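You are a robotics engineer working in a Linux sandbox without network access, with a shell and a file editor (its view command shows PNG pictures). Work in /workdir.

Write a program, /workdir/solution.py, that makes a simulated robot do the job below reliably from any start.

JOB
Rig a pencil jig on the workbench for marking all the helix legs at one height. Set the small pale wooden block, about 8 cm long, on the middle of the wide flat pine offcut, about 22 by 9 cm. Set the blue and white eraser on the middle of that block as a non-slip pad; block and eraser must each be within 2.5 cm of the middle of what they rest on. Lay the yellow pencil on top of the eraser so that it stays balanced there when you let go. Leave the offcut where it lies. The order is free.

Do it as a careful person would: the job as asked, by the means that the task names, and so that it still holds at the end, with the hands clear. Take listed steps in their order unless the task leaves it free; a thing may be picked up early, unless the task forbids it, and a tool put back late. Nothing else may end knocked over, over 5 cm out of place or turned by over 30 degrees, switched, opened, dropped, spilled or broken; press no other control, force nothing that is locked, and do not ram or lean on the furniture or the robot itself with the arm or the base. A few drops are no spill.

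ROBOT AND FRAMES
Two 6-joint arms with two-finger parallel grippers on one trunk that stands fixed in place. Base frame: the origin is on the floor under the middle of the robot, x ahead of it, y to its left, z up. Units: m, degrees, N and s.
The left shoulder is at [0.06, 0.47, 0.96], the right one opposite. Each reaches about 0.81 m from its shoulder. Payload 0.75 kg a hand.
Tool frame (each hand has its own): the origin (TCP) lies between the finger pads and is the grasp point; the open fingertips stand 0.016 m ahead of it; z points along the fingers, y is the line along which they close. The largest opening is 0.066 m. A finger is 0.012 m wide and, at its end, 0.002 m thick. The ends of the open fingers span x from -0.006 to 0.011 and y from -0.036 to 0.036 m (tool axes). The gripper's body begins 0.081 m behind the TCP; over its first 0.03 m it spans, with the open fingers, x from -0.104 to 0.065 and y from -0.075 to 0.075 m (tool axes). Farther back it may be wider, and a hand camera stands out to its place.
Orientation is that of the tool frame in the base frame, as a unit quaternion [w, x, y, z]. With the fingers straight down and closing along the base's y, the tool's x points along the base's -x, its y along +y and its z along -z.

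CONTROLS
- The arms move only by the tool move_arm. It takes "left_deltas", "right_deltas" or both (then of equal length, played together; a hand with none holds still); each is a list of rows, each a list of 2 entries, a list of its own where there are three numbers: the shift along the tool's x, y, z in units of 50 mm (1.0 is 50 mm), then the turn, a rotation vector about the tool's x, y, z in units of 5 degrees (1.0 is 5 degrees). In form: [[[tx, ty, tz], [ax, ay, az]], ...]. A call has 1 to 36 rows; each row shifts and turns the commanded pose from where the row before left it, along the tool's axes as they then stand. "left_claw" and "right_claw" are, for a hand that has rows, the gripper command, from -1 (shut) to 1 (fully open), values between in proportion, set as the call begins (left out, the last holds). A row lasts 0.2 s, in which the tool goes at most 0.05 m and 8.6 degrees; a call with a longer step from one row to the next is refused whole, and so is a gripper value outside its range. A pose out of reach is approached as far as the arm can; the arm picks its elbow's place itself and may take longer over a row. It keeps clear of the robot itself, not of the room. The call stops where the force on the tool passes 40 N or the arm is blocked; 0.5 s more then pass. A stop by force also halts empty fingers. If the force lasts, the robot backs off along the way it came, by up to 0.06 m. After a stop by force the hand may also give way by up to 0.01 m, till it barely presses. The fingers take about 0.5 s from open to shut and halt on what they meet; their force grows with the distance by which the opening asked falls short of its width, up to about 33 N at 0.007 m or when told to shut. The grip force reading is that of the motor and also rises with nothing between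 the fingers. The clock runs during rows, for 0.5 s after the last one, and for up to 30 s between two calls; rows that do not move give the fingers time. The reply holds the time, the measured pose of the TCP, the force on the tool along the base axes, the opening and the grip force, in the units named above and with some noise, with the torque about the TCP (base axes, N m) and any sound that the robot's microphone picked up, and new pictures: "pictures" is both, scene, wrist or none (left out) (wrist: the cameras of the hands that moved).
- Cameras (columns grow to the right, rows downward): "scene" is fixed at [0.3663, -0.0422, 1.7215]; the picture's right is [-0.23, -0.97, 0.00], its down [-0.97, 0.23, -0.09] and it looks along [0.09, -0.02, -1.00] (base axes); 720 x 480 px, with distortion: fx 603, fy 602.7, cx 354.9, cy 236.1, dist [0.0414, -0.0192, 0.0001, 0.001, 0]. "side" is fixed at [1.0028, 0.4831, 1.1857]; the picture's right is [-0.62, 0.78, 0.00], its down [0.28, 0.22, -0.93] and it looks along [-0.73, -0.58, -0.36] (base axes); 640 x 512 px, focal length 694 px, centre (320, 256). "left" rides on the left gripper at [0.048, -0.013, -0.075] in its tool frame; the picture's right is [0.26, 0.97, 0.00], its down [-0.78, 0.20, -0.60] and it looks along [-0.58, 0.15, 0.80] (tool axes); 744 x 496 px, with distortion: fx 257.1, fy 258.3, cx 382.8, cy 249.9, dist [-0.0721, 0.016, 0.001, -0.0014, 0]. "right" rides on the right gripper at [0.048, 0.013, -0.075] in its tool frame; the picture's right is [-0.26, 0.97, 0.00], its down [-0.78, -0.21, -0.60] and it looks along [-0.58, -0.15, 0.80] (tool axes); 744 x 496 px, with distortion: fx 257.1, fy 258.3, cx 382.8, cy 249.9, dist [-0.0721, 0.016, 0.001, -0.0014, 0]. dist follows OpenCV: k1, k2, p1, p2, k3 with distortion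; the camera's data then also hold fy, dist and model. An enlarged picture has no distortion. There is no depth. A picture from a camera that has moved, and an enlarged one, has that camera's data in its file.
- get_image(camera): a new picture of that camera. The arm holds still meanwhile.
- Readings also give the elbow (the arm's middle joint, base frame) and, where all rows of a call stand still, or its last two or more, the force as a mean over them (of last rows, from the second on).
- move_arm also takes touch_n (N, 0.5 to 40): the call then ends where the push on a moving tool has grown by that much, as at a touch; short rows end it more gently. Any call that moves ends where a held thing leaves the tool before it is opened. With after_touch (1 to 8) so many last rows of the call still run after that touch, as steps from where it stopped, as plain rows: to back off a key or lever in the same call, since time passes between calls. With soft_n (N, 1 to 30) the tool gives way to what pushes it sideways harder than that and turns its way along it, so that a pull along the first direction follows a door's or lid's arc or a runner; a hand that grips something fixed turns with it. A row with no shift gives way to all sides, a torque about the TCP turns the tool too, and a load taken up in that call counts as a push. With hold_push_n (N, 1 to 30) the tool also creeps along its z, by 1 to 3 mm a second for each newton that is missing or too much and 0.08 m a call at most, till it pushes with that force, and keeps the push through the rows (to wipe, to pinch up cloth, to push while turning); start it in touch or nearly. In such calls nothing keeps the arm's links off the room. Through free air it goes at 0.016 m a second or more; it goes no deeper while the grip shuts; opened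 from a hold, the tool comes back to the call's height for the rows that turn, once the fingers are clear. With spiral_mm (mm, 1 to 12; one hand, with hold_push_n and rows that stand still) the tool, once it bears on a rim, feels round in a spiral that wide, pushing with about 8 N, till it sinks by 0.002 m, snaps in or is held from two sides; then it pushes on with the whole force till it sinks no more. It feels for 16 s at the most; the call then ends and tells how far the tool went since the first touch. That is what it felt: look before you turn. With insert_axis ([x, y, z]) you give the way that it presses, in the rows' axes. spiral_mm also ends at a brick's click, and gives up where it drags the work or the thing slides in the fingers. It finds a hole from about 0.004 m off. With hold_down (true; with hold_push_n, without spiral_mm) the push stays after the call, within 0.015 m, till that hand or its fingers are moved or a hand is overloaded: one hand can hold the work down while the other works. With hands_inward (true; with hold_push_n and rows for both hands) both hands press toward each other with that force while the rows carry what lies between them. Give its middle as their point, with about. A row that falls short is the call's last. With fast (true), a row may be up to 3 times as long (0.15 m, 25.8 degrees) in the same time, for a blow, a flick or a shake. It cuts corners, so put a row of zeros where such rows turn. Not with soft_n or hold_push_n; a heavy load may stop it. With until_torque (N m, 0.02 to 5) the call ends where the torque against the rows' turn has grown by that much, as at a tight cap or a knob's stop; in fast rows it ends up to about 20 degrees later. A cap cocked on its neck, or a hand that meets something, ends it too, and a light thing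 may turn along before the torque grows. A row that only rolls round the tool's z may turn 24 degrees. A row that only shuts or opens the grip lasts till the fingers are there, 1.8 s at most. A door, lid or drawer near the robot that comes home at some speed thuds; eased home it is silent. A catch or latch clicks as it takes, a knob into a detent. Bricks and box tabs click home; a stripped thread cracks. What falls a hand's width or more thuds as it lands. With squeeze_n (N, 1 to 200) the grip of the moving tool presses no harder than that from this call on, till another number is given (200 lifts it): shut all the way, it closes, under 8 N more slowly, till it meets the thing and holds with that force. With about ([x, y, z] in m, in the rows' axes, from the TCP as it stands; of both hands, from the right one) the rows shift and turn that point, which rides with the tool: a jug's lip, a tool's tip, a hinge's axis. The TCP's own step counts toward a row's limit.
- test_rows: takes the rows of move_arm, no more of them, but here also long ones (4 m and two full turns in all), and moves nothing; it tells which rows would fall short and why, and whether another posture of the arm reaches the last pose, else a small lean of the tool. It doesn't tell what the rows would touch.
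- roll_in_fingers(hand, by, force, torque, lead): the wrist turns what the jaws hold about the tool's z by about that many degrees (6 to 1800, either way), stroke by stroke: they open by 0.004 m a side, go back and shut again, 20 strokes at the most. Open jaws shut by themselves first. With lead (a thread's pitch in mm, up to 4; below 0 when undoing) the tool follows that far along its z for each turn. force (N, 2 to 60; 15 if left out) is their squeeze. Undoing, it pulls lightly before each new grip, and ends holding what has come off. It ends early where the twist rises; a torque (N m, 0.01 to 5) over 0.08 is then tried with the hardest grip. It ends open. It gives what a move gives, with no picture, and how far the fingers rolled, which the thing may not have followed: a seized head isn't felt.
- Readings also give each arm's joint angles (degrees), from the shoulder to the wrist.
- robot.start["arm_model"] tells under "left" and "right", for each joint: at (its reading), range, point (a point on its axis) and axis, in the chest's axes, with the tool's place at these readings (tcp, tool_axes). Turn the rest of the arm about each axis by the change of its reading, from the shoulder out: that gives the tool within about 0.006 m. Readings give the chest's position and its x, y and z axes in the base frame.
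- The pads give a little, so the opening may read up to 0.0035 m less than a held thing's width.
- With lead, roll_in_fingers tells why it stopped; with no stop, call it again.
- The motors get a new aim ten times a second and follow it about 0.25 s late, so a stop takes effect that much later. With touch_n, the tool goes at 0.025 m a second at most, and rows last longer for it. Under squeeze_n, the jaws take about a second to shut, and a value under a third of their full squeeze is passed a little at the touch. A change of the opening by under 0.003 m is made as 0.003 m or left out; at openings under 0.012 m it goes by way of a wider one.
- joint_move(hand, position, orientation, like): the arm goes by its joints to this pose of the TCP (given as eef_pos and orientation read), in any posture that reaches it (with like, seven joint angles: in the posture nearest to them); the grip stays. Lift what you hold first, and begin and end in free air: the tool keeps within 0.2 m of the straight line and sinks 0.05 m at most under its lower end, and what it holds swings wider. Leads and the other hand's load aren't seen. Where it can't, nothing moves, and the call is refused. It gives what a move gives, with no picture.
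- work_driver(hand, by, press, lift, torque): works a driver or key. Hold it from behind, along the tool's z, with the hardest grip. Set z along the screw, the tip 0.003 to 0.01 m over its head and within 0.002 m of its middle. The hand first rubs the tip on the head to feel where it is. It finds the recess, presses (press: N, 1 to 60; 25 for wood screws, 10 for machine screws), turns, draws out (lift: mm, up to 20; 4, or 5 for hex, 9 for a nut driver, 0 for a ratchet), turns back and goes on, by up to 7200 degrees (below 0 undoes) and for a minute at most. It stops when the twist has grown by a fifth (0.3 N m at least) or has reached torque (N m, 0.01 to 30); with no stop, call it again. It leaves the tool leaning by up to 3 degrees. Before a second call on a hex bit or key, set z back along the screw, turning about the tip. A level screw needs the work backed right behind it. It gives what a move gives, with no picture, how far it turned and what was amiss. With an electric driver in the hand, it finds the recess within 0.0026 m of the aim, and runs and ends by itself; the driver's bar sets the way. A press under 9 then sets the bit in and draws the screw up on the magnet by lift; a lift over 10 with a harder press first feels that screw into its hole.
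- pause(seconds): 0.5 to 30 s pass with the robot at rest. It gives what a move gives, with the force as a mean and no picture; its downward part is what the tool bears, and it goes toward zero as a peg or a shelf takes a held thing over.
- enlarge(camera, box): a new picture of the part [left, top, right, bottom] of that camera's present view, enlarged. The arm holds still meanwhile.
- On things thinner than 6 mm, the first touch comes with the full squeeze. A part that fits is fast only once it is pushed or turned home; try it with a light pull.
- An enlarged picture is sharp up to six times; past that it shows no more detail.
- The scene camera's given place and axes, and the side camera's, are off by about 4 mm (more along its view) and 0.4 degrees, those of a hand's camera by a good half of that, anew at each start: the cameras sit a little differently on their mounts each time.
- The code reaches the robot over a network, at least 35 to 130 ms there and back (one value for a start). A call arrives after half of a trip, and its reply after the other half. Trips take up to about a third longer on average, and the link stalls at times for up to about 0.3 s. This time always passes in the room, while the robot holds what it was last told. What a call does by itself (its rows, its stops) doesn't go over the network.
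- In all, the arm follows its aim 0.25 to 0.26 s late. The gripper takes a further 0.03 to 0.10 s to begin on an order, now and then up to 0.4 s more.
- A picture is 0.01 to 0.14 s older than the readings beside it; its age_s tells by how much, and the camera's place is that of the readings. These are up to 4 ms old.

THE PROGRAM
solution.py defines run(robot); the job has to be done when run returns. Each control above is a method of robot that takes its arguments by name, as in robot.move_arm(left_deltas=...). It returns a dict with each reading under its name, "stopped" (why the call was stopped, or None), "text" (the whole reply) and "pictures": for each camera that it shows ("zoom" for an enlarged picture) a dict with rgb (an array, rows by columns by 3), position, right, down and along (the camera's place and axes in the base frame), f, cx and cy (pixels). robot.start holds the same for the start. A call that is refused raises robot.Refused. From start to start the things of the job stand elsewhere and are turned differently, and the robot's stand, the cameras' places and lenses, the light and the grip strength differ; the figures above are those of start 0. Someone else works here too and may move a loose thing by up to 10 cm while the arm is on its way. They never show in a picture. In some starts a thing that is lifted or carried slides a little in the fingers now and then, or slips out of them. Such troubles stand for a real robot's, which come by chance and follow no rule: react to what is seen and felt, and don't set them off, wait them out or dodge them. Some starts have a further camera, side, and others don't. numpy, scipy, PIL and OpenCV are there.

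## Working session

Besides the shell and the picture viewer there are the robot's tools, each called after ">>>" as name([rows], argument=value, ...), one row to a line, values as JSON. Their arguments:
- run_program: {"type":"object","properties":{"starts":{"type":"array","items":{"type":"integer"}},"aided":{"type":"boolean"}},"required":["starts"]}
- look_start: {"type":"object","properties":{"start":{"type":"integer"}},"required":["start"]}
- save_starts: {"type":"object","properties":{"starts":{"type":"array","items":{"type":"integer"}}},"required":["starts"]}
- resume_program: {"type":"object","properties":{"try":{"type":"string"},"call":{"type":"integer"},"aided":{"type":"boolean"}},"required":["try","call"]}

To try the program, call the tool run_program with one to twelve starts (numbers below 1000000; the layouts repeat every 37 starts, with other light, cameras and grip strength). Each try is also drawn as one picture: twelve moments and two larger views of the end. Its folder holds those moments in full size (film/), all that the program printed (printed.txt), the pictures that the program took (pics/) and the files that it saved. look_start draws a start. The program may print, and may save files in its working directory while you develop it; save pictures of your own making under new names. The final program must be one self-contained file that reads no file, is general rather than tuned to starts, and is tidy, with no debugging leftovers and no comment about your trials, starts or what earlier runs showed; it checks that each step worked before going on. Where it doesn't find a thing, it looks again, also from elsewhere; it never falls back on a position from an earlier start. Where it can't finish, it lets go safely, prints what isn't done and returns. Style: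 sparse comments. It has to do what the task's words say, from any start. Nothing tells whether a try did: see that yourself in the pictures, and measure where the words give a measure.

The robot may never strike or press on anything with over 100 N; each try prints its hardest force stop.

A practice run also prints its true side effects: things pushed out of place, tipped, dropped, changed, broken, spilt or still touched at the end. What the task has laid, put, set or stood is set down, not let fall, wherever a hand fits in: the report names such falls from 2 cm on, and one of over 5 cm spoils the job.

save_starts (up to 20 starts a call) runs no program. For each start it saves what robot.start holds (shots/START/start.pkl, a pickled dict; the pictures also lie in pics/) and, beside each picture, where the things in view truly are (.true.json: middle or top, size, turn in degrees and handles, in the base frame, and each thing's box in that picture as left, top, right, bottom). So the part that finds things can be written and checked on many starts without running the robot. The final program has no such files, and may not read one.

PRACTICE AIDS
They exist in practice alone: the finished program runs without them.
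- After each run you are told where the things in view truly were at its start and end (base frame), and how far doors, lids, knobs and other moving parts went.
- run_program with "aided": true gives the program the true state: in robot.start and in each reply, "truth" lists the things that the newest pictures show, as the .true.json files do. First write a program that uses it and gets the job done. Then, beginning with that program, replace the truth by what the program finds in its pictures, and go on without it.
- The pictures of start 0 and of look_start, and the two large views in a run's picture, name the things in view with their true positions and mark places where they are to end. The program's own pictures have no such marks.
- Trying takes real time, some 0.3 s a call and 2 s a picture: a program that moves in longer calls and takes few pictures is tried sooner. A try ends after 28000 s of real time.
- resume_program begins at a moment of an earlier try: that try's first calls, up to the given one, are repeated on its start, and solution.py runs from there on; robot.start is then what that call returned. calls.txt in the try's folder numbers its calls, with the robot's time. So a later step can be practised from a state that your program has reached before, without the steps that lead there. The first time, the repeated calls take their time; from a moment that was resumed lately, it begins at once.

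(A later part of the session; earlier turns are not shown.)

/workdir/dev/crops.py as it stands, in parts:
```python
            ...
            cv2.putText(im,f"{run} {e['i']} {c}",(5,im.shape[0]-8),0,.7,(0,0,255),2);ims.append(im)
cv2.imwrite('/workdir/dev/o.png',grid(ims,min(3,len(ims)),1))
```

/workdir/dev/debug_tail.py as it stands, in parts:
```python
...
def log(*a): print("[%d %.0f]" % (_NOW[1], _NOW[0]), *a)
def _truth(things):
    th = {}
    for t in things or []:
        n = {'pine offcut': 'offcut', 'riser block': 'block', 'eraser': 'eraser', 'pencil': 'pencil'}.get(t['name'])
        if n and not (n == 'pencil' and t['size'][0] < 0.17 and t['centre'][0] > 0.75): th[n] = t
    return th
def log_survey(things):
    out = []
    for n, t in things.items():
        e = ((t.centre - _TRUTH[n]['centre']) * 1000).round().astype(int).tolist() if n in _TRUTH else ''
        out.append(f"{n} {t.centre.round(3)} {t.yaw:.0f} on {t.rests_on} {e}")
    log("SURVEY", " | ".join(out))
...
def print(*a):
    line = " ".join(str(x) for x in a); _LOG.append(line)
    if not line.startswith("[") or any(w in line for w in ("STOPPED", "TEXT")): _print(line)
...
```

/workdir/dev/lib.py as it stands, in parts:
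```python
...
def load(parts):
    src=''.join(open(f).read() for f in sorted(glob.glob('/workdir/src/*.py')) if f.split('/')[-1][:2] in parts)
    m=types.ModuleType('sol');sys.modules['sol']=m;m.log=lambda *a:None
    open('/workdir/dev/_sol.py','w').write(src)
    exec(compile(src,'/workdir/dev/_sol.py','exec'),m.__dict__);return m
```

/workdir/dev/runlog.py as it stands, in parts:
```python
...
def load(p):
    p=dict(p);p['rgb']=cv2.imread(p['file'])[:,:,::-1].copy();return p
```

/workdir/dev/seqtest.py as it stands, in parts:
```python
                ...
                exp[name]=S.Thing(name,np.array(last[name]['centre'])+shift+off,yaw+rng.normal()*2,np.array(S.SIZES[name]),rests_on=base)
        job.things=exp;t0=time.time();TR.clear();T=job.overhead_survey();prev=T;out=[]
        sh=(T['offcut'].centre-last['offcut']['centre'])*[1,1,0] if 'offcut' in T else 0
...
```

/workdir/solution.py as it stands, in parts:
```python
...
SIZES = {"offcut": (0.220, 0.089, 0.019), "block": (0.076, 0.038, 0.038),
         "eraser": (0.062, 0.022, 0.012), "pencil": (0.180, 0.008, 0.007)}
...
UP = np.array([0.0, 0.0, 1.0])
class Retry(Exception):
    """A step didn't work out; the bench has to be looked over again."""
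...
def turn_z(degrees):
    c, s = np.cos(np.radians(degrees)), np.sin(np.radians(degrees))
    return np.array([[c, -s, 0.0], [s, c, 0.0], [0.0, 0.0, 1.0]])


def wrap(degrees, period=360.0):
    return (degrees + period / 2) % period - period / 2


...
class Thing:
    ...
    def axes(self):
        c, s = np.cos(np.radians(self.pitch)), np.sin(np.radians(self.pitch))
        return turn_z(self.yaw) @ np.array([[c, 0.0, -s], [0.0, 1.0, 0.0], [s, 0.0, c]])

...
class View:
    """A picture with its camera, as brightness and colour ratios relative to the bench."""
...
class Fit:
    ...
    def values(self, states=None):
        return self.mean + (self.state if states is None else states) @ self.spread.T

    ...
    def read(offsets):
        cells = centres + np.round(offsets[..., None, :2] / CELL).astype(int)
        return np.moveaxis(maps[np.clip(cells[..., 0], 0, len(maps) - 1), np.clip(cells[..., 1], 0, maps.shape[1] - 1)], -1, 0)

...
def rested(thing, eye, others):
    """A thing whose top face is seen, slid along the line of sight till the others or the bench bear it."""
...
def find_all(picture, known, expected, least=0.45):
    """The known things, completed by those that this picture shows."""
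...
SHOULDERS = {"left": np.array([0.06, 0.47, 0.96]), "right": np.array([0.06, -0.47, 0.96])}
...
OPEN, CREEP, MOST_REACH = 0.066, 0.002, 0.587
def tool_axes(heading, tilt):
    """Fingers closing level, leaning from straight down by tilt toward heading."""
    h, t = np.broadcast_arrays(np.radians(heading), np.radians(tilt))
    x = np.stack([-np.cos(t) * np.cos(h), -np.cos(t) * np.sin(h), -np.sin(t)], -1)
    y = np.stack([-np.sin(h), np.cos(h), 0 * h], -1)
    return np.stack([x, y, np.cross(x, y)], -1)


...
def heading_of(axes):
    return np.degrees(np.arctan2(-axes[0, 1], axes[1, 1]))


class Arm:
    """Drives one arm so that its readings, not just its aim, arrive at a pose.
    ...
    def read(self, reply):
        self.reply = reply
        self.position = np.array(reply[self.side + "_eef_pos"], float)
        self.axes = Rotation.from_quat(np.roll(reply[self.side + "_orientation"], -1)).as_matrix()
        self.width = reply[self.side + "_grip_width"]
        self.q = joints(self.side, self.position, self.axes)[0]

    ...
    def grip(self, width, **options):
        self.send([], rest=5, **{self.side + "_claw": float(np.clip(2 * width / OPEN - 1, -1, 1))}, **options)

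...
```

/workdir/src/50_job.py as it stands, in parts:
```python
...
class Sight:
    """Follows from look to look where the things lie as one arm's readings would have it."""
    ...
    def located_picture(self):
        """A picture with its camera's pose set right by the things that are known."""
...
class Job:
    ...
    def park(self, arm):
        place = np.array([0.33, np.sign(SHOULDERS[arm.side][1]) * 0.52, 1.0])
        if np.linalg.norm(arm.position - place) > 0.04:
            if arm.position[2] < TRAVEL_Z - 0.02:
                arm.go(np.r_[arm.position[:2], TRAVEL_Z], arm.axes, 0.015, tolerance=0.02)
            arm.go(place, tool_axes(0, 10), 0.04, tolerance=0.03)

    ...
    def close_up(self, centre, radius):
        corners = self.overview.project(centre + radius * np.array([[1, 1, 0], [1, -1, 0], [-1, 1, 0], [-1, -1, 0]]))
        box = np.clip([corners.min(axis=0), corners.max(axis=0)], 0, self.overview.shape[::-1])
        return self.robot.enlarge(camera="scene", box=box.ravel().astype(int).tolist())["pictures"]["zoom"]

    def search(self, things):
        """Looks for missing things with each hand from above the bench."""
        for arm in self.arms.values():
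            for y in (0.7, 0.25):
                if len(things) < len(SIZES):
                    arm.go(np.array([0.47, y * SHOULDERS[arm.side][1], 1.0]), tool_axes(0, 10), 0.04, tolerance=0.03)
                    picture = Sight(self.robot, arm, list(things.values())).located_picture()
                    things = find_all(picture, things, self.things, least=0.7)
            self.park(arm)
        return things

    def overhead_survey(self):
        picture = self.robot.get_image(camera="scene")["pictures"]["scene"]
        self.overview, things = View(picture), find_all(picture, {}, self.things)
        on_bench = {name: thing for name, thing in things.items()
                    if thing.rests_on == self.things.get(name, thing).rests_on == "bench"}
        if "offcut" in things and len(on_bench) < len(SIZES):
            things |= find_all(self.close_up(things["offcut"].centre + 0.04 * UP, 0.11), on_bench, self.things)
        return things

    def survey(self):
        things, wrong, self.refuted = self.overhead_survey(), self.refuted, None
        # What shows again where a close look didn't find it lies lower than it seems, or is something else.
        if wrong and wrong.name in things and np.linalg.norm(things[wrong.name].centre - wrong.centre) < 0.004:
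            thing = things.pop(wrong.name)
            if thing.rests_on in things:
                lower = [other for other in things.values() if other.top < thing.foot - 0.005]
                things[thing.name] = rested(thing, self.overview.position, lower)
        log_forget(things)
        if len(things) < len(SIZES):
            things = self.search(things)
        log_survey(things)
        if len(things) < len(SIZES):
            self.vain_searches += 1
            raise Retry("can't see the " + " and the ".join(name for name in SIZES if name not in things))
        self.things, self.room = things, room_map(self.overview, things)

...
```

```bash
cd /workdir; python - <<'EOF'
p='src/50_job.py';s=open(p).read()
old=s[s.index('    def search(self, things):'):s.index('        log_survey(things)')]
new='''    def search(self, things):
        """Looks for missing things with each hand from above the bench, and gives those that it finds."""
        found = dict(things)
        for arm in self.arms.values():
            for y in (0.7, 0.25):
                if len(found) < len(SIZES):
                    arm.go(np.array([0.47, y * SHOULDERS[arm.side][1], 1.0]), tool_axes(0, 10), 0.04, tolerance=0.03)
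                    picture = Sight(self.robot, arm, list(found.values())).located_picture()
                    found = find_all(picture, found, self.things, least=0.7)
            self.park(arm)
        return {name: thing for name, thing in found.items() if name not in things}

    def overhead_survey(self, known):
        picture = self.robot.get_image(camera="scene")["pictures"]["scene"]
        self.overview, things = View(picture), find_all(picture, known, self.things)
        sure = known | {name: thing for name, thing in things.items()
                        if thing.rests_on == self.things.get(name, thing).rests_on == "bench"}
        if "offcut" in things and len(sure) < len(SIZES):
            things |= find_all(self.close_up(things["offcut"].centre + 0.04 * UP, 0.11), sure, self.things)
        return things

    def survey(self):
        things, wrong, self.refuted = self.overhead_survey({}), self.refuted, None
        # What shows again where a close look didn't find it lies lower than it seems, or is something else.
        if wrong and wrong.name in things and np.linalg.norm(things[wrong.name].centre - wrong.centre) < 0.004:
            thing = things.pop(wrong.name)
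            if thing.rests_on in things:
                lower = [other for other in things.values() if other.top < thing.foot - 0.005]
                things[thing.name] = rested(thing, self.overview.position, lower)
        log_forget(things)
        if len(things) < len(SIZES):
            things = self.overhead_survey(self.search(things))
'''
s=s.replace(old,new)
open(p,'w').write(s)
s=open('dev/seqtest.py').read().replace('job.overhead_survey()','job.overhead_survey({})');open('dev/seqtest.py','w').write(s)

import json,glob
T={}
for k in range(37):
    for f in glob.glob(f'shots/{k}/pics/*.true.json'):
        for t in json.load(open(f))['things']:
            if t['name']=='pine offcut': T[k]=t['centre'][:2]+[t['yaw']]
open('dev/layouts.py','w').write('_LAYOUTS = '+repr(T)+'\n')
print(T)
EOF
cat > dev/trouble_tail.py <<'EOF'

_TODO = []
_go, _release, _search = Arm.go, Job.release, Job.search
def _due(name, kind):
    for s in _TODO:
        if s[0] == name and s[1] == kind:
            _TODO.remove(s); log("FORCED", s); return s
def _drop(arm):
    arm.grip(OPEN); arm.go = arm.go
    name, arm.holding = arm.holding, None
    _go(arm, arm.position + 0.04 * UP, arm.axes, 0.01)
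    raise Retry(f"forced drop of the {name}")
def go(self, position, axes, step=0.025, tolerance=0.012):
    s = step == 0.025 and self.holding and _due(self.holding, 'carry')
    if s:
        _go(self, self.position + s[2] * (position - self.position), tool_axes(heading_of(self.axes) + s[2] * (heading_of(axes) - heading_of(self.axes)), np.degrees(np.arccos(-axes[2, 2]))))
        _drop(self)
    return _go(self, position, axes, step, tolerance)
def release(self, arm, goal, axes, highest=np.inf):
    s = np.isfinite(highest) and _due(arm.holding, 'near')
    if s:
        _go(arm, goal + turn_z(heading_of(axes)) @ np.array(s[2]) / 1000, axes, 0.005)
        _drop(arm)
    return _release(self, arm, goal, axes, highest)
Arm.go, Job.release = go, release
_SURVEYS = [0]
def log_forget(things):
    _SURVEYS[0] += 1
    for s in list(_TODO):
        if s[1] == 'forget' and s[2] == _SURVEYS[0]:
            _TODO.remove(s); log("FORCED", s); things.pop(s[0], None)
def search(self, things):
    found = _search(self, things); log("SEARCHED", list(found)); log_survey(found); return found
Job.search = search
_run2 = run
def run(robot):
    t = _truth(robot.start['truth'])['offcut']
    k = min(_LAYOUTS, key=lambda k: np.linalg.norm(np.array(_LAYOUTS[k][:2]) - t['centre'][:2]) + abs(wrap(_LAYOUTS[k][2] - t['yaw'])) / 1000)
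    _TODO[:] = _SCENARIOS.get(k, []); log("LAYOUT", k, _TODO)
    _run2(robot)
EOF
cat > dev/scenarios.py <<'EOF'
_SCENARIOS = {
 23: [],
 30: [('block', 'forget', 1), ('eraser', 'forget', 2), ('pencil', 'forget', 3)],
 31: [('offcut', 'forget', 1), ('block', 'forget', 2), ('block', 'forget', 4)],
 32: [('block', 'carry', 0.6)],
 33: [('eraser', 'near', (0, 24, 10))],
 34: [('pencil', 'near', (0, 18, 10))],
 35: [('eraser', 'carry', 0.7), ('pencil', 'carry', 0.7)],
 36: [('pencil', 'near', (45, 0, 10))],
}
EOF
cat > dev/build.py <<'EOF'
import glob,sys,re
src=''.join(open(f).read() for f in sorted(glob.glob('/workdir/src/*.py')))
if sys.argv[1]=='final': src=re.sub(r'(?m)^ +log(_\w+)?\(.*\n','',src)
else: src+=open('/workdir/dev/debug_tail.py').read()
if sys.argv[1]=='trouble': src+=''.join(open('/workdir/dev/'+f+'.py').read() for f in ('layouts','scenarios','trouble_tail'))
compile(src,'solution.py','exec')
open('/workdir/solution.py','w').write(src);print(len(src.split('\n')),'lines')
EOF
python dev/build.py trouble
```

```text
{0: [0.52, 0.04, 0.0], 1: [0.586, -0.05, -2.0], 2: [0.522, 0.103, 40.0], 3: [0.492, 0.03, 3.0], 4: [0.527, 0.151, -9.0], 5: [0.554, 0.188, -96.0], 6: [0.518, 0.217, 3.0], 7: [0.519, 0.155, 11.0], 8: [0.549, 0.029, 171.0], 9: [0.547, 0.169, 15.0], 10: [0.531, 0.112, -177.0], 11: [0.581, 0.023, 86.0], 12: [0.471, 0.247, -122.0], 13: [0.538, 0.072, 130.0], 14: [0.578, 0.018, 164.0], 15: [0.535, 0.136, 4.0], 16: [0.493, -0.082, 25.0], 17: [0.606, 0.135, -164.0], 18: [0.555, -0.047, 170.0], 19: [0.533, -0.048, 8.0], 20: [0.579, 0.137, 6.0], 21: [0.549, 0.02, -22.0], 22: [0.613, 0.05, 16.0], 23: [0.531, 0.166, 173.0], 24: [0.5, 0.057, -14.0], 25: [0.474, 0.036, -78.0], 26: [0.591, 0.024, -178.0], 27: [0.539, -0.042, 178.0], 28: [0.567, 0.132, -2.0],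 29: [0.57, -0.01, 0.0], 30: [0.513, 0.121, 177.0], 31: [0.592, 0.166, 0.0], 32: [0.489, -0.048, 74.0], 33: [0.587, 0.144, 10.0], 34: [0.505, 0.181, 8.0], 35: [0.514, 0.067, -122.0], 36: [0.538, 0.17, 174.0]}
1388 lines
```

>>> run_program(starts=[23,30,31,32,33,34,35,36], aided=true)

```text
start 23: the program ran to its end; ended at 296 s after 255 calls; force stops 3, the hardest at 40 N; side effects: none; picture: runs/010_start23/film.png
truly, at the start (base frame, m): riser block middle [0.494, -0.005, 0.819], turned 0.0 degrees; pine offcut middle [0.531, 0.166, 0.809], turned 173.0 degrees; eraser middle [0.592, -0.008, 0.806], turned 0.0 degrees; pencil middle [0.495, 0.326, 0.803], turned -120.0 degrees
truly, at the end (base frame, m): riser block middle [0.529, 0.166, 0.838], turned -13.0 degrees; pine offcut middle [0.531, 0.166, 0.809], turned 173.0 degrees; eraser middle [0.537, 0.168, 0.863], turned -6.0 degrees; pencil middle [0.531, 0.167, 0.872], turned 174.0 degrees
[141 156] STOPPED stopped in row 1 (left hand): the force on the tool passed its limit at 40 N (the readings are from after the stop); the commanded pose is now the measured one
Trouble: the fingers didn't shut on the pencil.
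[167 189] STOPPED stopped in row 1 (left hand): the force on the tool passed its limit at 40 N (the readings are from after the stop); the commanded pose is now the measured one
Trouble: the fingers didn't shut on the pencil.
[193 223] STOPPED stopped in row 1 (left hand): the force on the tool passed its limit at 40 N (the readings are from after the stop); the commanded pose is now the measured one
Trouble: the fingers didn't shut on the pencil.
The jig is rigged.

start 30: the program ran to its end; ended at 223 s after 172 calls; force stops 0; side effects: none; picture: runs/010_start30/film.png
truly, at the start (base frame, m): riser block middle [0.592, 0.011, 0.819], turned 0.0 degrees; pine offcut middle [0.513, 0.121, 0.809], turned 177.0 degrees; eraser middle [0.486, -0.052, 0.806], turned 0.0 degrees; pencil middle [0.532, 0.254, 0.803], turned -41.0 degrees
truly, at the end (base frame, m): riser block middle [0.515, 0.122, 0.838], turned 11.0 degrees; pine offcut middle [0.513, 0.121, 0.809], turned 177.0 degrees; eraser middle [0.521, 0.121, 0.863], turned 6.0 degrees; pencil middle [0.518, 0.118, 0.872], turned 5.0 degrees
The jig is rigged.

start 31: the program ran to its end; ended at 214 s after 156 calls; force stops 0; side effects: none; picture: runs/010_start31/film.png
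truly, at the start (base frame, m): riser block middle [0.612, 0.047, 0.819], turned 0.0 degrees; pine offcut middle [0.592, 0.166, 0.809], turned 0.0 degrees; eraser middle [0.587, -0.022, 0.806], turned 0.0 degrees; pencil middle [0.44, 0.313, 0.803], turned -93.0 degrees; first batten screw middle [0.73, -0.2, 0.817], turned to -0.0 degrees (shut 0.0, open 1800.0)
truly, at the end (base frame, m): riser block middle [0.588, 0.163, 0.838], turned -9.0 degrees; pine offcut middle [0.592, 0.166, 0.809], turned 0.0 degrees; eraser middle [0.59, 0.165, 0.863], turned -9.0 degrees; pencil middle [0.598, 0.164, 0.872], turned -8.0 degrees
truly, parts that move: first batten screw turns from 0 (shut) to 1800 (open) degrees: -0 at the start, -0 to -0 on the way, -0 at the end; second batten screw turns from 0 (shut) to 1800 (open) degrees: 1440 at the start, 1440 to 1440 on the way, 1440 at the end; second screw shank slides from 0 (shut) to 14 (open) mm: 11.2 at the start, 11.2 to 11.2 on the way, 11.2 at the end
The jig is rigged.

start 32: the program ran to its end; ended at 331 s after 238 calls; force stops 0; side effects: none; picture: runs/010_start32/film.png
truly, at the start (base frame, m): riser block middle [0.628, -0.112, 0.819], turned 0.0 degrees; pine offcut middle [0.489, -0.048, 0.809], turned 74.0 degrees; eraser middle [0.51, -0.19, 0.806], turned 0.0 degrees; pencil middle [0.504, 0.291, 0.803], turned 148.0 degrees
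truly, at the end (base frame, m): riser block middle [0.492, -0.051, 0.838], turned 108.0 degrees; pine offcut middle [0.489, -0.048, 0.809], turned 74.0 degrees; eraser middle [0.496, -0.048, 0.863], turned 96.0 degrees; pencil middle [0.493, -0.049, 0.872], turned 110.0 degrees; tape measure middle [0.74, 0.57, 0.833], turned 70.0 degrees
truly, parts that move: third batten screw turns from 0 (shut) to 1800 (open) degrees: 1440 at the start, 1440 to 1440 on the way, 1440 at the end; first batten screw turns from 0 (shut) to 1800 (open) degrees: -0 at the start, -0 to -0 on the way, -0 at the end; second screw shank slides from 0 (shut) to 14 (open) mm: 11.2 at the start, 11.2 to 11.2 on the way, 11.2 at the end; second batten screw turns from 0 (shut) to 1800 (open) degrees: 1440 at the start, 1440 to 1440 on the way, 1440 at the end; third screw shank slides from 0 (shut) to 14 (open) mm: 11.2 at the start, 11.2 to 11.2 on the way, 11.2 at the end
Trouble: forced drop of the block.
Trouble: the eraser isn't where it should be.
[129 192] STOPPED stopped in row 12 (right hand): the held thing left the tool; the commanded pose is now the measured one
Trouble: the eraser isn't in the fingers.
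The jig is rigged.

start 33: the program ran to its end; ended at 318 s after 252 calls; force stops 0; side effects: none; picture: runs/010_start33/film.png
truly, at the start (base frame, m): riser block middle [0.439, 0.025, 0.819], turned 0.0 degrees; pine offcut middle [0.587, 0.144, 0.809], turned 10.0 degrees; eraser middle [0.614, -0.07, 0.806], turned 0.0 degrees; pencil middle [0.572, 0.235, 0.803], turned -6.0 degrees
truly, at the end (base frame, m): riser block middle [0.587, 0.144, 0.838], turned -24.0 degrees; pine offcut middle [0.587, 0.144, 0.809], turned 10.0 degrees; eraser middle [0.588, 0.145, 0.863], turned 149.0 degrees; pencil middle [0.592, 0.144, 0.872], turned -32.0 degrees
truly, parts that move: first batten screw turns from 0 (shut) to 1800 (open) degrees: -0 at the start, -0 to -0 on the way, -0 at the end; second batten screw turns from 0 (shut) to 1800 (open) degrees: 1440 at the start, 1440 to 1440 on the way, 1440 at the end; third batten screw turns from 0 (shut) to 1800 (open) degrees: 1440 at the start, 1440 to 1440 on the way, 1440 at the end; second screw shank slides from 0 (shut) to 14 (open) mm: 11.2 at the start, 11.2 to 11.2 on the way, 11.2 at the end
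Trouble: the eraser isn't where it should be.
Trouble: forced drop of the eraser.
Trouble: the fingers didn't shut on the pencil.
The jig is rigged.

start 34: the program ran to its end; ended at 330 s after 261 calls; force stops 0; side effects: none; picture: runs/010_start34/film.png
truly, at the start (base frame, m): riser block middle [0.491, 0.081, 0.819], turned 0.0 degrees; pine offcut middle [0.505, 0.181, 0.809], turned 8.0 degrees; eraser middle [0.515, -0.076, 0.806], turned 0.0 degrees; pencil middle [0.485, 0.373, 0.803], turned -117.0 degrees; pencil middle [0.79, 0.505, 0.803], turned -5.0 degrees
truly, at the end (base frame, m): riser block middle [0.511, 0.181, 0.838], turned -15.0 degrees; pine offcut middle [0.506, 0.182, 0.809], turned 8.0 degrees; eraser middle [0.52, 0.178, 0.863], turned 156.0 degrees; pencil middle [0.516, 0.18, 0.872], turned 158.0 degrees
truly, parts that move: first batten screw turns from 0 (shut) to 1800 (open) degrees: -0 at the start, -0 to -0 on the way, -0 at the end; second batten screw turns from 0 (shut) to 1800 (open) degrees: 1440 at the start, 1440 to 1440 on the way, 1440 at the end; second screw shank slides from 0 (shut) to 14 (open) mm: 11.2 at the start, 11.2 to 11.2 on the way, 11.2 at the end
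Trouble: forced drop of the pencil.
The jig is rigged.

start 35: the program ran to its end; ended at 298 s after 211 calls; force stops 0; side effects: none; picture: runs/010_start35/film.png
truly, at the start (base frame, m): riser block middle [0.451, -0.092, 0.819], turned 0.0 degrees; pine offcut middle [0.514, 0.067, 0.809], turned -122.0 degrees; eraser middle [0.658, -0.114, 0.806], turned 0.0 degrees; pencil middle [0.571, 0.297, 0.803], turned 177.0 degrees
truly, at the end (base frame, m): riser block middle [0.516, 0.066, 0.838], turned 64.0 degrees; pine offcut middle [0.517, 0.069, 0.809], turned -122.0 degrees; eraser middle [0.52, 0.071, 0.863], turned 66.0 degrees; pencil middle [0.523, 0.07, 0.872], turned 80.0 degrees
truly, parts that move: first batten screw turns from 0 (shut) to 1800 (open) degrees: -0 at the start, -0 to -0 on the way, -0 at the end
[64 95] TEXT heard: thud
Trouble: forced drop of the eraser.
Trouble: forced drop of the pencil.
The jig is rigged.

start 36: the program ran to its end; ended at 385 s after 306 calls; force stops 0; side effects: none; picture: runs/010_start36/film.png
truly, at the start (base frame, m): riser block middle [0.598, 0.036, 0.819], turned 0.0 degrees; pine offcut middle [0.538, 0.17, 0.809], turned 174.0 degrees; eraser middle [0.594, -0.164, 0.806], turned 0.0 degrees; pencil middle [0.447, 0.332, 0.803], turned 67.0 degrees
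truly, at the end (base frame, m): riser block middle [0.543, 0.174, 0.838], turned 20.0 degrees; pine offcut middle [0.538, 0.17, 0.809], turned 174.0 degrees; eraser middle [0.549, 0.18, 0.863], turned -162.0 degrees; pencil middle [0.552, 0.186, 0.872], turned 16.0 degrees
truly, parts that move: first batten screw turns from 0 (shut) to 1800 (open) degrees: -0 at the start, -0 to -0 on the way, -0 at the end; second batten screw turns from 0 (shut) to 1800 (open) degrees: 1440 at the start, 1440 to 1440 on the way, 1440 at the end; third batten screw turns from 0 (shut) to 1800 (open) degrees: 1440 at the start, 1440 to 1440 on the way, 1440 at the end; second screw shank slides from 0 (shut) to 14 (open) mm: 11.2 at the start, 11.2 to 11.2 on the way, 11.2 at the end; drill chuck turns from 0 (shut) to 360 (open) degrees: -0 at the start, -0 to -0 on the way, -0 at the end
Trouble: the eraser isn't where it should be.
Trouble: forced drop of the pencil.
The jig is rigged.
```

```bash
cd /workdir; awk '/PLAN pencil/{f=1} f' runs/010_start23/log.txt | cut -c1-230 | head -130
```

```text
[119 130] PLAN pencil left heading 60 skew 0 tilt 19 0.036 -> [0.5432 0.171  0.869 ] -7.5 True cross -1
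[121 140]   go left err [-1.1  0.6  4.5] reach 0.480 lag [ 0.01  0.77 -0.86  0.33  0.02 -0.15] sag [ 0.1  -0.51 -0.43  0.32  0.29 -0.27] [-16.0, 10.2, -3.1] 0.0349
[122 140] LOOK pencil rot [-0.4  1.1 -0.9] t [-2.8 -0.2  4.1] off nan blo nan era nan pen 0.62 
[123 142]   go left err [ 0.9 -0.9  1.1] reach 0.460 lag [ 0.28  0.62  0.57  0.7  -0.73 -0.28] sag [ 0.14 -0.17 -0.46  0.23  0.03 -0.13] [2.9, -2.6, 6.1] 0.0349
[124 142] LOOK pencil rot [-0.9  1.  -0.9] t [-4.6 -1.7  7.1] off nan blo nan era nan pen 0.64 
[125 144]   go left err [ 0.4  1.2 -0.1] reach 0.456 lag [-0.24  0.75  0.5   0.84 -0.59 -0.66] sag [ 0.13 -0.29  0.17  0.55 -0.56 -0.16] [4.1, -0.9, 5.0] 0.0349
[126 144] LOOK pencil rot [-1.1  1.  -0.9] t [-5.3 -1.9  7.7] off nan blo nan era nan pen 0.64 
[127 145]   go left err [ 0.2  0.1 -0.6] reach 0.453 lag [-0.31  0.77  0.38  0.88 -0.31 -0.81] sag [-0.08 -0.24  0.13  0.69 -0.48 -0.54] [3.8, -1.4, 6.3] 0.0349
[128 145] LOOK pencil rot [-1.   1.  -0.9] t [-4.9 -1.6  6.9] off nan blo nan era nan pen 0.64 
[129 146]   lower [-1.6 -0.9 25.1] [-0.22  0.62  0.44  1.01 -0.64 -0.82] [-1.6, 1.9, 5.0]
[130 147]   lower [-1.  -1.3 23.5] [-0.14  0.65  0.43  0.82 -0.46 -0.62] [1.3, -0.1, 6.2]
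[131 148]   lower [-0.7 -1.3 21.4] [-0.15  0.59  0.49  0.82 -0.44 -0.64] [2.4, -0.4, 5.0]
[132 149]   lower [-0.7 -1.3 19.4] [-0.17  0.65  0.38  0.86 -0.27 -0.67] [3.3, -0.9, 6.3]
[133 149]   lower [-1.2 -1.2 16.6] [-0.12  0.5   0.45  0.87 -0.44 -0.66] [1.2, 0.0, 5.6]
[134 150]   lower [-0.5 -1.6 15.5] [-0.14  0.53  0.59  0.99 -0.46 -0.85] [3.6, -1.2, 5.5]
[135 151]   lower [-0.8 -1.4 13.7] [-0.14  0.6   0.46  0.97 -0.38 -0.93] [2.2, -0.9, 5.8]
[136 152]   lower [-0.9 -1.4 12.5] [-0.12  0.71  0.45  1.   -0.45 -0.97] [3.3, -2.2, 5.7]
[137 152]   lower [-0.5 -1.5 10.5] [-0.12  0.64  0.54  1.01 -0.46 -1.  ] [3.5, -2.1, 6.6]
[138 153]   lower [-0.3 -1.5 10.4] [-0.04  0.87  0.48  0.79 -0.53 -0.95] [0.5, -1.2, 9.4]
[139 154]   lower [-0.2 -1.6 10.4] [-0.03  1.06  0.55  0.88 -0.77 -1.08] [-0.4, -0.2, 12.5]
[140 155]   lower [ 0.  -1.7 10.3] [-0.01  1.33  0.5   0.86 -0.81 -1.11] [-3.3, -0.7, 14.5]
[140 155]   contact -7.1
[141 156] STOPPED stopped in row 1 (left hand): the force on the tool passed its limit at 40 N (the readings are from after the stop); the commanded pose is now the measured one
[141 156]   grip 0.0108 [-1.2 -0.8 -7.6]
Trouble: the fingers didn't shut on the pencil.
[143 160]   go left err [ 0.1  0.2 -4.8] reach 0.483 lag [-0.11 -1.95 -0.17  0.48 -0.33 -0.57] sag [-0.15 -0.22  0.04  0.73 -0.27 -0.69] [-1.1, 0.3, -8.7] 0.0357
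[144 165]   go left err [-0.3  1.7  3.5] reach 0.337 lag [-0.48 -1.39  0.69  0.69 -0.31 -0.77] sag [-0.14 -0.96  0.15  0.63 -0.41 -0.69] [14.2, 1.3, 1.4] 0.0357
[145 165]   try pencil False bench 0.62
[145 165]   find pencil 0.62
[145 165]   try eraser False block 0.53
[145 165]   try eraser False block 0.58
[145 165]   try eraser False block 0.44
[145 165]   try eraser False block 0.44
[145 165]   try eraser True block 0.58
[145 165]   find eraser 1.56
[145 165]   guess offcut 0.5
[145 165]   try offcut False bench 0.79
[145 165]   try offcut True bench 0.79
[145 165]   find offcut 0.85
[145 165]   guess block 0.32
[145 165]   try block True offcut 0.42
[145 165]   find None -inf
[145 165]   try eraser False offcut 0.52
[145 165]   try eraser False offcut 0.58
[145 165]   try eraser False offcut 0.41
[145 165]   try eraser False offcut 0.38
[145 165]   try eraser True offcut 0.58
[145 165]   find eraser 1.58
[145 165]   try pencil False bench 0.62
[145 165]   find pencil 0.62
[146 165]   try eraser False block 0.45
[146 165]   try eraser False block 0.55
[146 165]   try eraser False block 0.32
[146 165]   try eraser False block 0.37
[146 165]   try eraser True block 0.55
[146 165]   find eraser 1.52
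[146 165]   guess block 0.37
[146 165]   try block True offcut 0.51
[146 165]   find block 0.57
[146 165]   try eraser False block 0.45
[146 165]   try eraser False block 0.55
[146 165]   try eraser False block 0.32
[146 165]   try eraser False block 0.37
[146 165]   try eraser True block 0.55
[146 165]   find eraser 1.52
[146 165] SURVEY offcut [0.538 0.169 0.81 ] 172 on bench [7, 3, 1] | eraser [0.543 0.171 0.863] -6 on block [6, 3, 0] | pencil [0.504 0.333 0.804] 60 on bench [9, 7, 1] | block [0.536 0.17  0.838] -14 on offcut [7, 3, 0]
[146 165]   cost 0.47010995378046483
[146 165] PLAN pencil left heading 60 skew 0 tilt 13 0.036 -> [0.5433 0.171  0.869 ] -7.5 True cross -2
[148 174]   go left err [0.7 1.  5.7] reach 0.483 lag [-0.47  0.3   0.02  0.86 -0.58 -1.1 ] sag [-0.14 -0.96  0.15  0.63 -0.41 -0.69] [-16.1, 8.0, -4.1] 0.0357
[149 174] LOOK pencil rot [-0.3  1.1 -0.9] t [-2.8 -0.4  4.5] off nan era nan blo nan pen 0.59 
[150 176]   go left err [-1.   0.6  0.6] reach 0.463 lag [-0.1   0.57  0.45  0.67 -0.8  -0.46] sag [-0.31 -0.63  0.31  0.71 -0.61 -0.98] [2.4, -2.6, 5.5] 0.0357
[151 176] LOOK pencil rot [-0.9  0.8 -1. ] t [-5.  -1.7  7.3] off nan era nan blo nan pen 0.64 
[152 178]   go left err [-0.4 -0.5 -0.1] reach 0.458 lag [-0.36  0.47  0.72  0.91 -1.09 -0.76] sag [-0.26 -0.42  0.15  0.6  -0.63 -0.58] [2.8, -1.4, 5.6] 0.0357
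[153 178] LOOK pencil rot [-1.   0.9 -1. ] t [-5.4 -2.4  7.5] off nan era nan blo nan pen 0.65 
[154 180]   go left err [-0.4  0.5 -0.8] reach 0.456 lag [-0.4   0.62  0.34  0.8  -0.63 -0.92] sag [-0.23 -0.48  0.32  0.76 -0.92 -0.64] [4.0, -2.5, 6.9] 0.0357
[155 180] LOOK pencil rot [-1.   0.8 -1. ] t [-5.4 -2.3  7.2] off nan era nan blo nan pen 0.64 
[156 181]   lower [-0.9 -0.2 25.1] [-0.35  0.63  0.35  0.81 -0.74 -0.78] [3.3, -1.0, 5.7]
[157 182]   lower [-0.9 -0.5 23.1] [-0.3   0.62  0.39  0.81 -0.73 -0.75] [3.5, -1.1, 4.9]
[158 182]   lower [-1.1 -0.5 21.1] [-0.28  0.65  0.33  0.81 -0.68 -0.74] [3.4, -0.4, 5.8]
[159 183]   lower [-1.3 -0.4 18.2] [-0.25  0.46  0.46  0.78 -0.86 -0.73] [-0.1, 1.9, 4.7]
[160 184]   lower [-0.8 -0.5 16.6] [-0.25  0.53  0.43  0.73 -0.73 -0.71] [3.2, -1.1, 5.0]
[161 185]   lower [-1.4 -0.2 14.6] [-0.24  0.63  0.22  0.7  -0.61 -0.69] [0.9, 0.2, 6.0]
[162 185]   lower [-1.3 -0.4 12.7] [-0.21  0.62  0.25  0.7  -0.62 -0.69] [1.2, 0.2, 5.6]
[163 186]   lower [-1.  -0.5 11.1] [-0.21  0.63  0.31  0.7  -0.66 -0.82] [1.5, -0.7, 5.9]
[164 187]   lower [-0.7 -0.4 10.3] [-0.23  0.73  0.39  0.73 -0.82 -0.92] [0.5, -1.2, 8.2]
[165 188]   lower [-0.4 -0.5 10.2] [-0.21  0.99  0.36  0.72 -0.87 -0.96] [-0.8, -0.6, 12.3]
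[166 188]   lower [-0.2 -0.6 10.2] [-0.19  1.27  0.3   0.7  -0.91 -0.98] [2.8, -3.3, 16.2]
[166 188]   contact -7.2
[167 189] STOPPED stopped in row 1 (left hand): the force on the tool passed its limit at 40 N (the readings are from after the stop); the commanded pose is now the measured one
[167 189]   grip 0.0145 [-1.2  0.  -7.6]
Trouble: the fingers didn't shut on the pencil.
[169 194]   go left err [ 2.1 -0.2 -6.6] reach 0.485 lag [-0.36 -2.57  0.33  0.68 -0.64 -0.96] sag [-0.25 -0.36  0.09  0.69 -0.64 -0.8 ] [-1.4, -0.7, -9.4] 0.0365
[170 198]   go left err [-1.9  3.1  7.2] reach 0.337 lag [-0.78 -1.25  1.06  0.47 -0.89 -0.92] sag [-0.33 -1.58  0.47  0.77 -0.74 -0.96] [14.0, 1.8, 3.3] 0.0365
[171 198]   try pencil False bench 0.62
[171 198]   find pencil 0.62
[171 198]   try eraser False block 0.53
[171 198]   try eraser False block 0.58
[171 198]   try eraser False block 0.43
[171 198]   try eraser False block 0.44
[171 198]   try eraser True block 0.58
[171 198]   find eraser 1.56
[171 198]   guess offcut 0.5
[171 198]   try offcut False bench 0.79
[171 198]   try offcut True bench 0.79
[171 198]   find offcut 0.85
[171 198]   guess block 0.32
[171 198]   try block True offcut 0.42
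[171 198]   find None -inf
[171 198]   try eraser False offcut 0.52
[171 198]   try eraser False offcut 0.58
[171 198]   try eraser False offcut 0.4
[171 198]   try eraser False offcut 0.38
[171 198]   try eraser True offcut 0.58
[171 198]   find eraser 1.59
[171 198]   try pencil False bench 0.62
[171 198]   find pencil 0.62
[172 198]   try eraser False block 0.45
[172 198]   try eraser False block 0.55
[172 198]   try eraser False block 0.32
[172 198]   try eraser False block 0.36
[172 198]   try eraser True block 0.55
[172 198]   find eraser 1.52
[172 198]   guess block 0.37
[172 198]   try block True offcut 0.5
[172 198]   find block 0.56
[172 198]   try eraser False block 0.45
[172 198]   try eraser False block 0.55
[172 198]   try eraser False block 0.32
[172 198]   try eraser False block 0.36
[172 198]   try eraser True block 0.55
```

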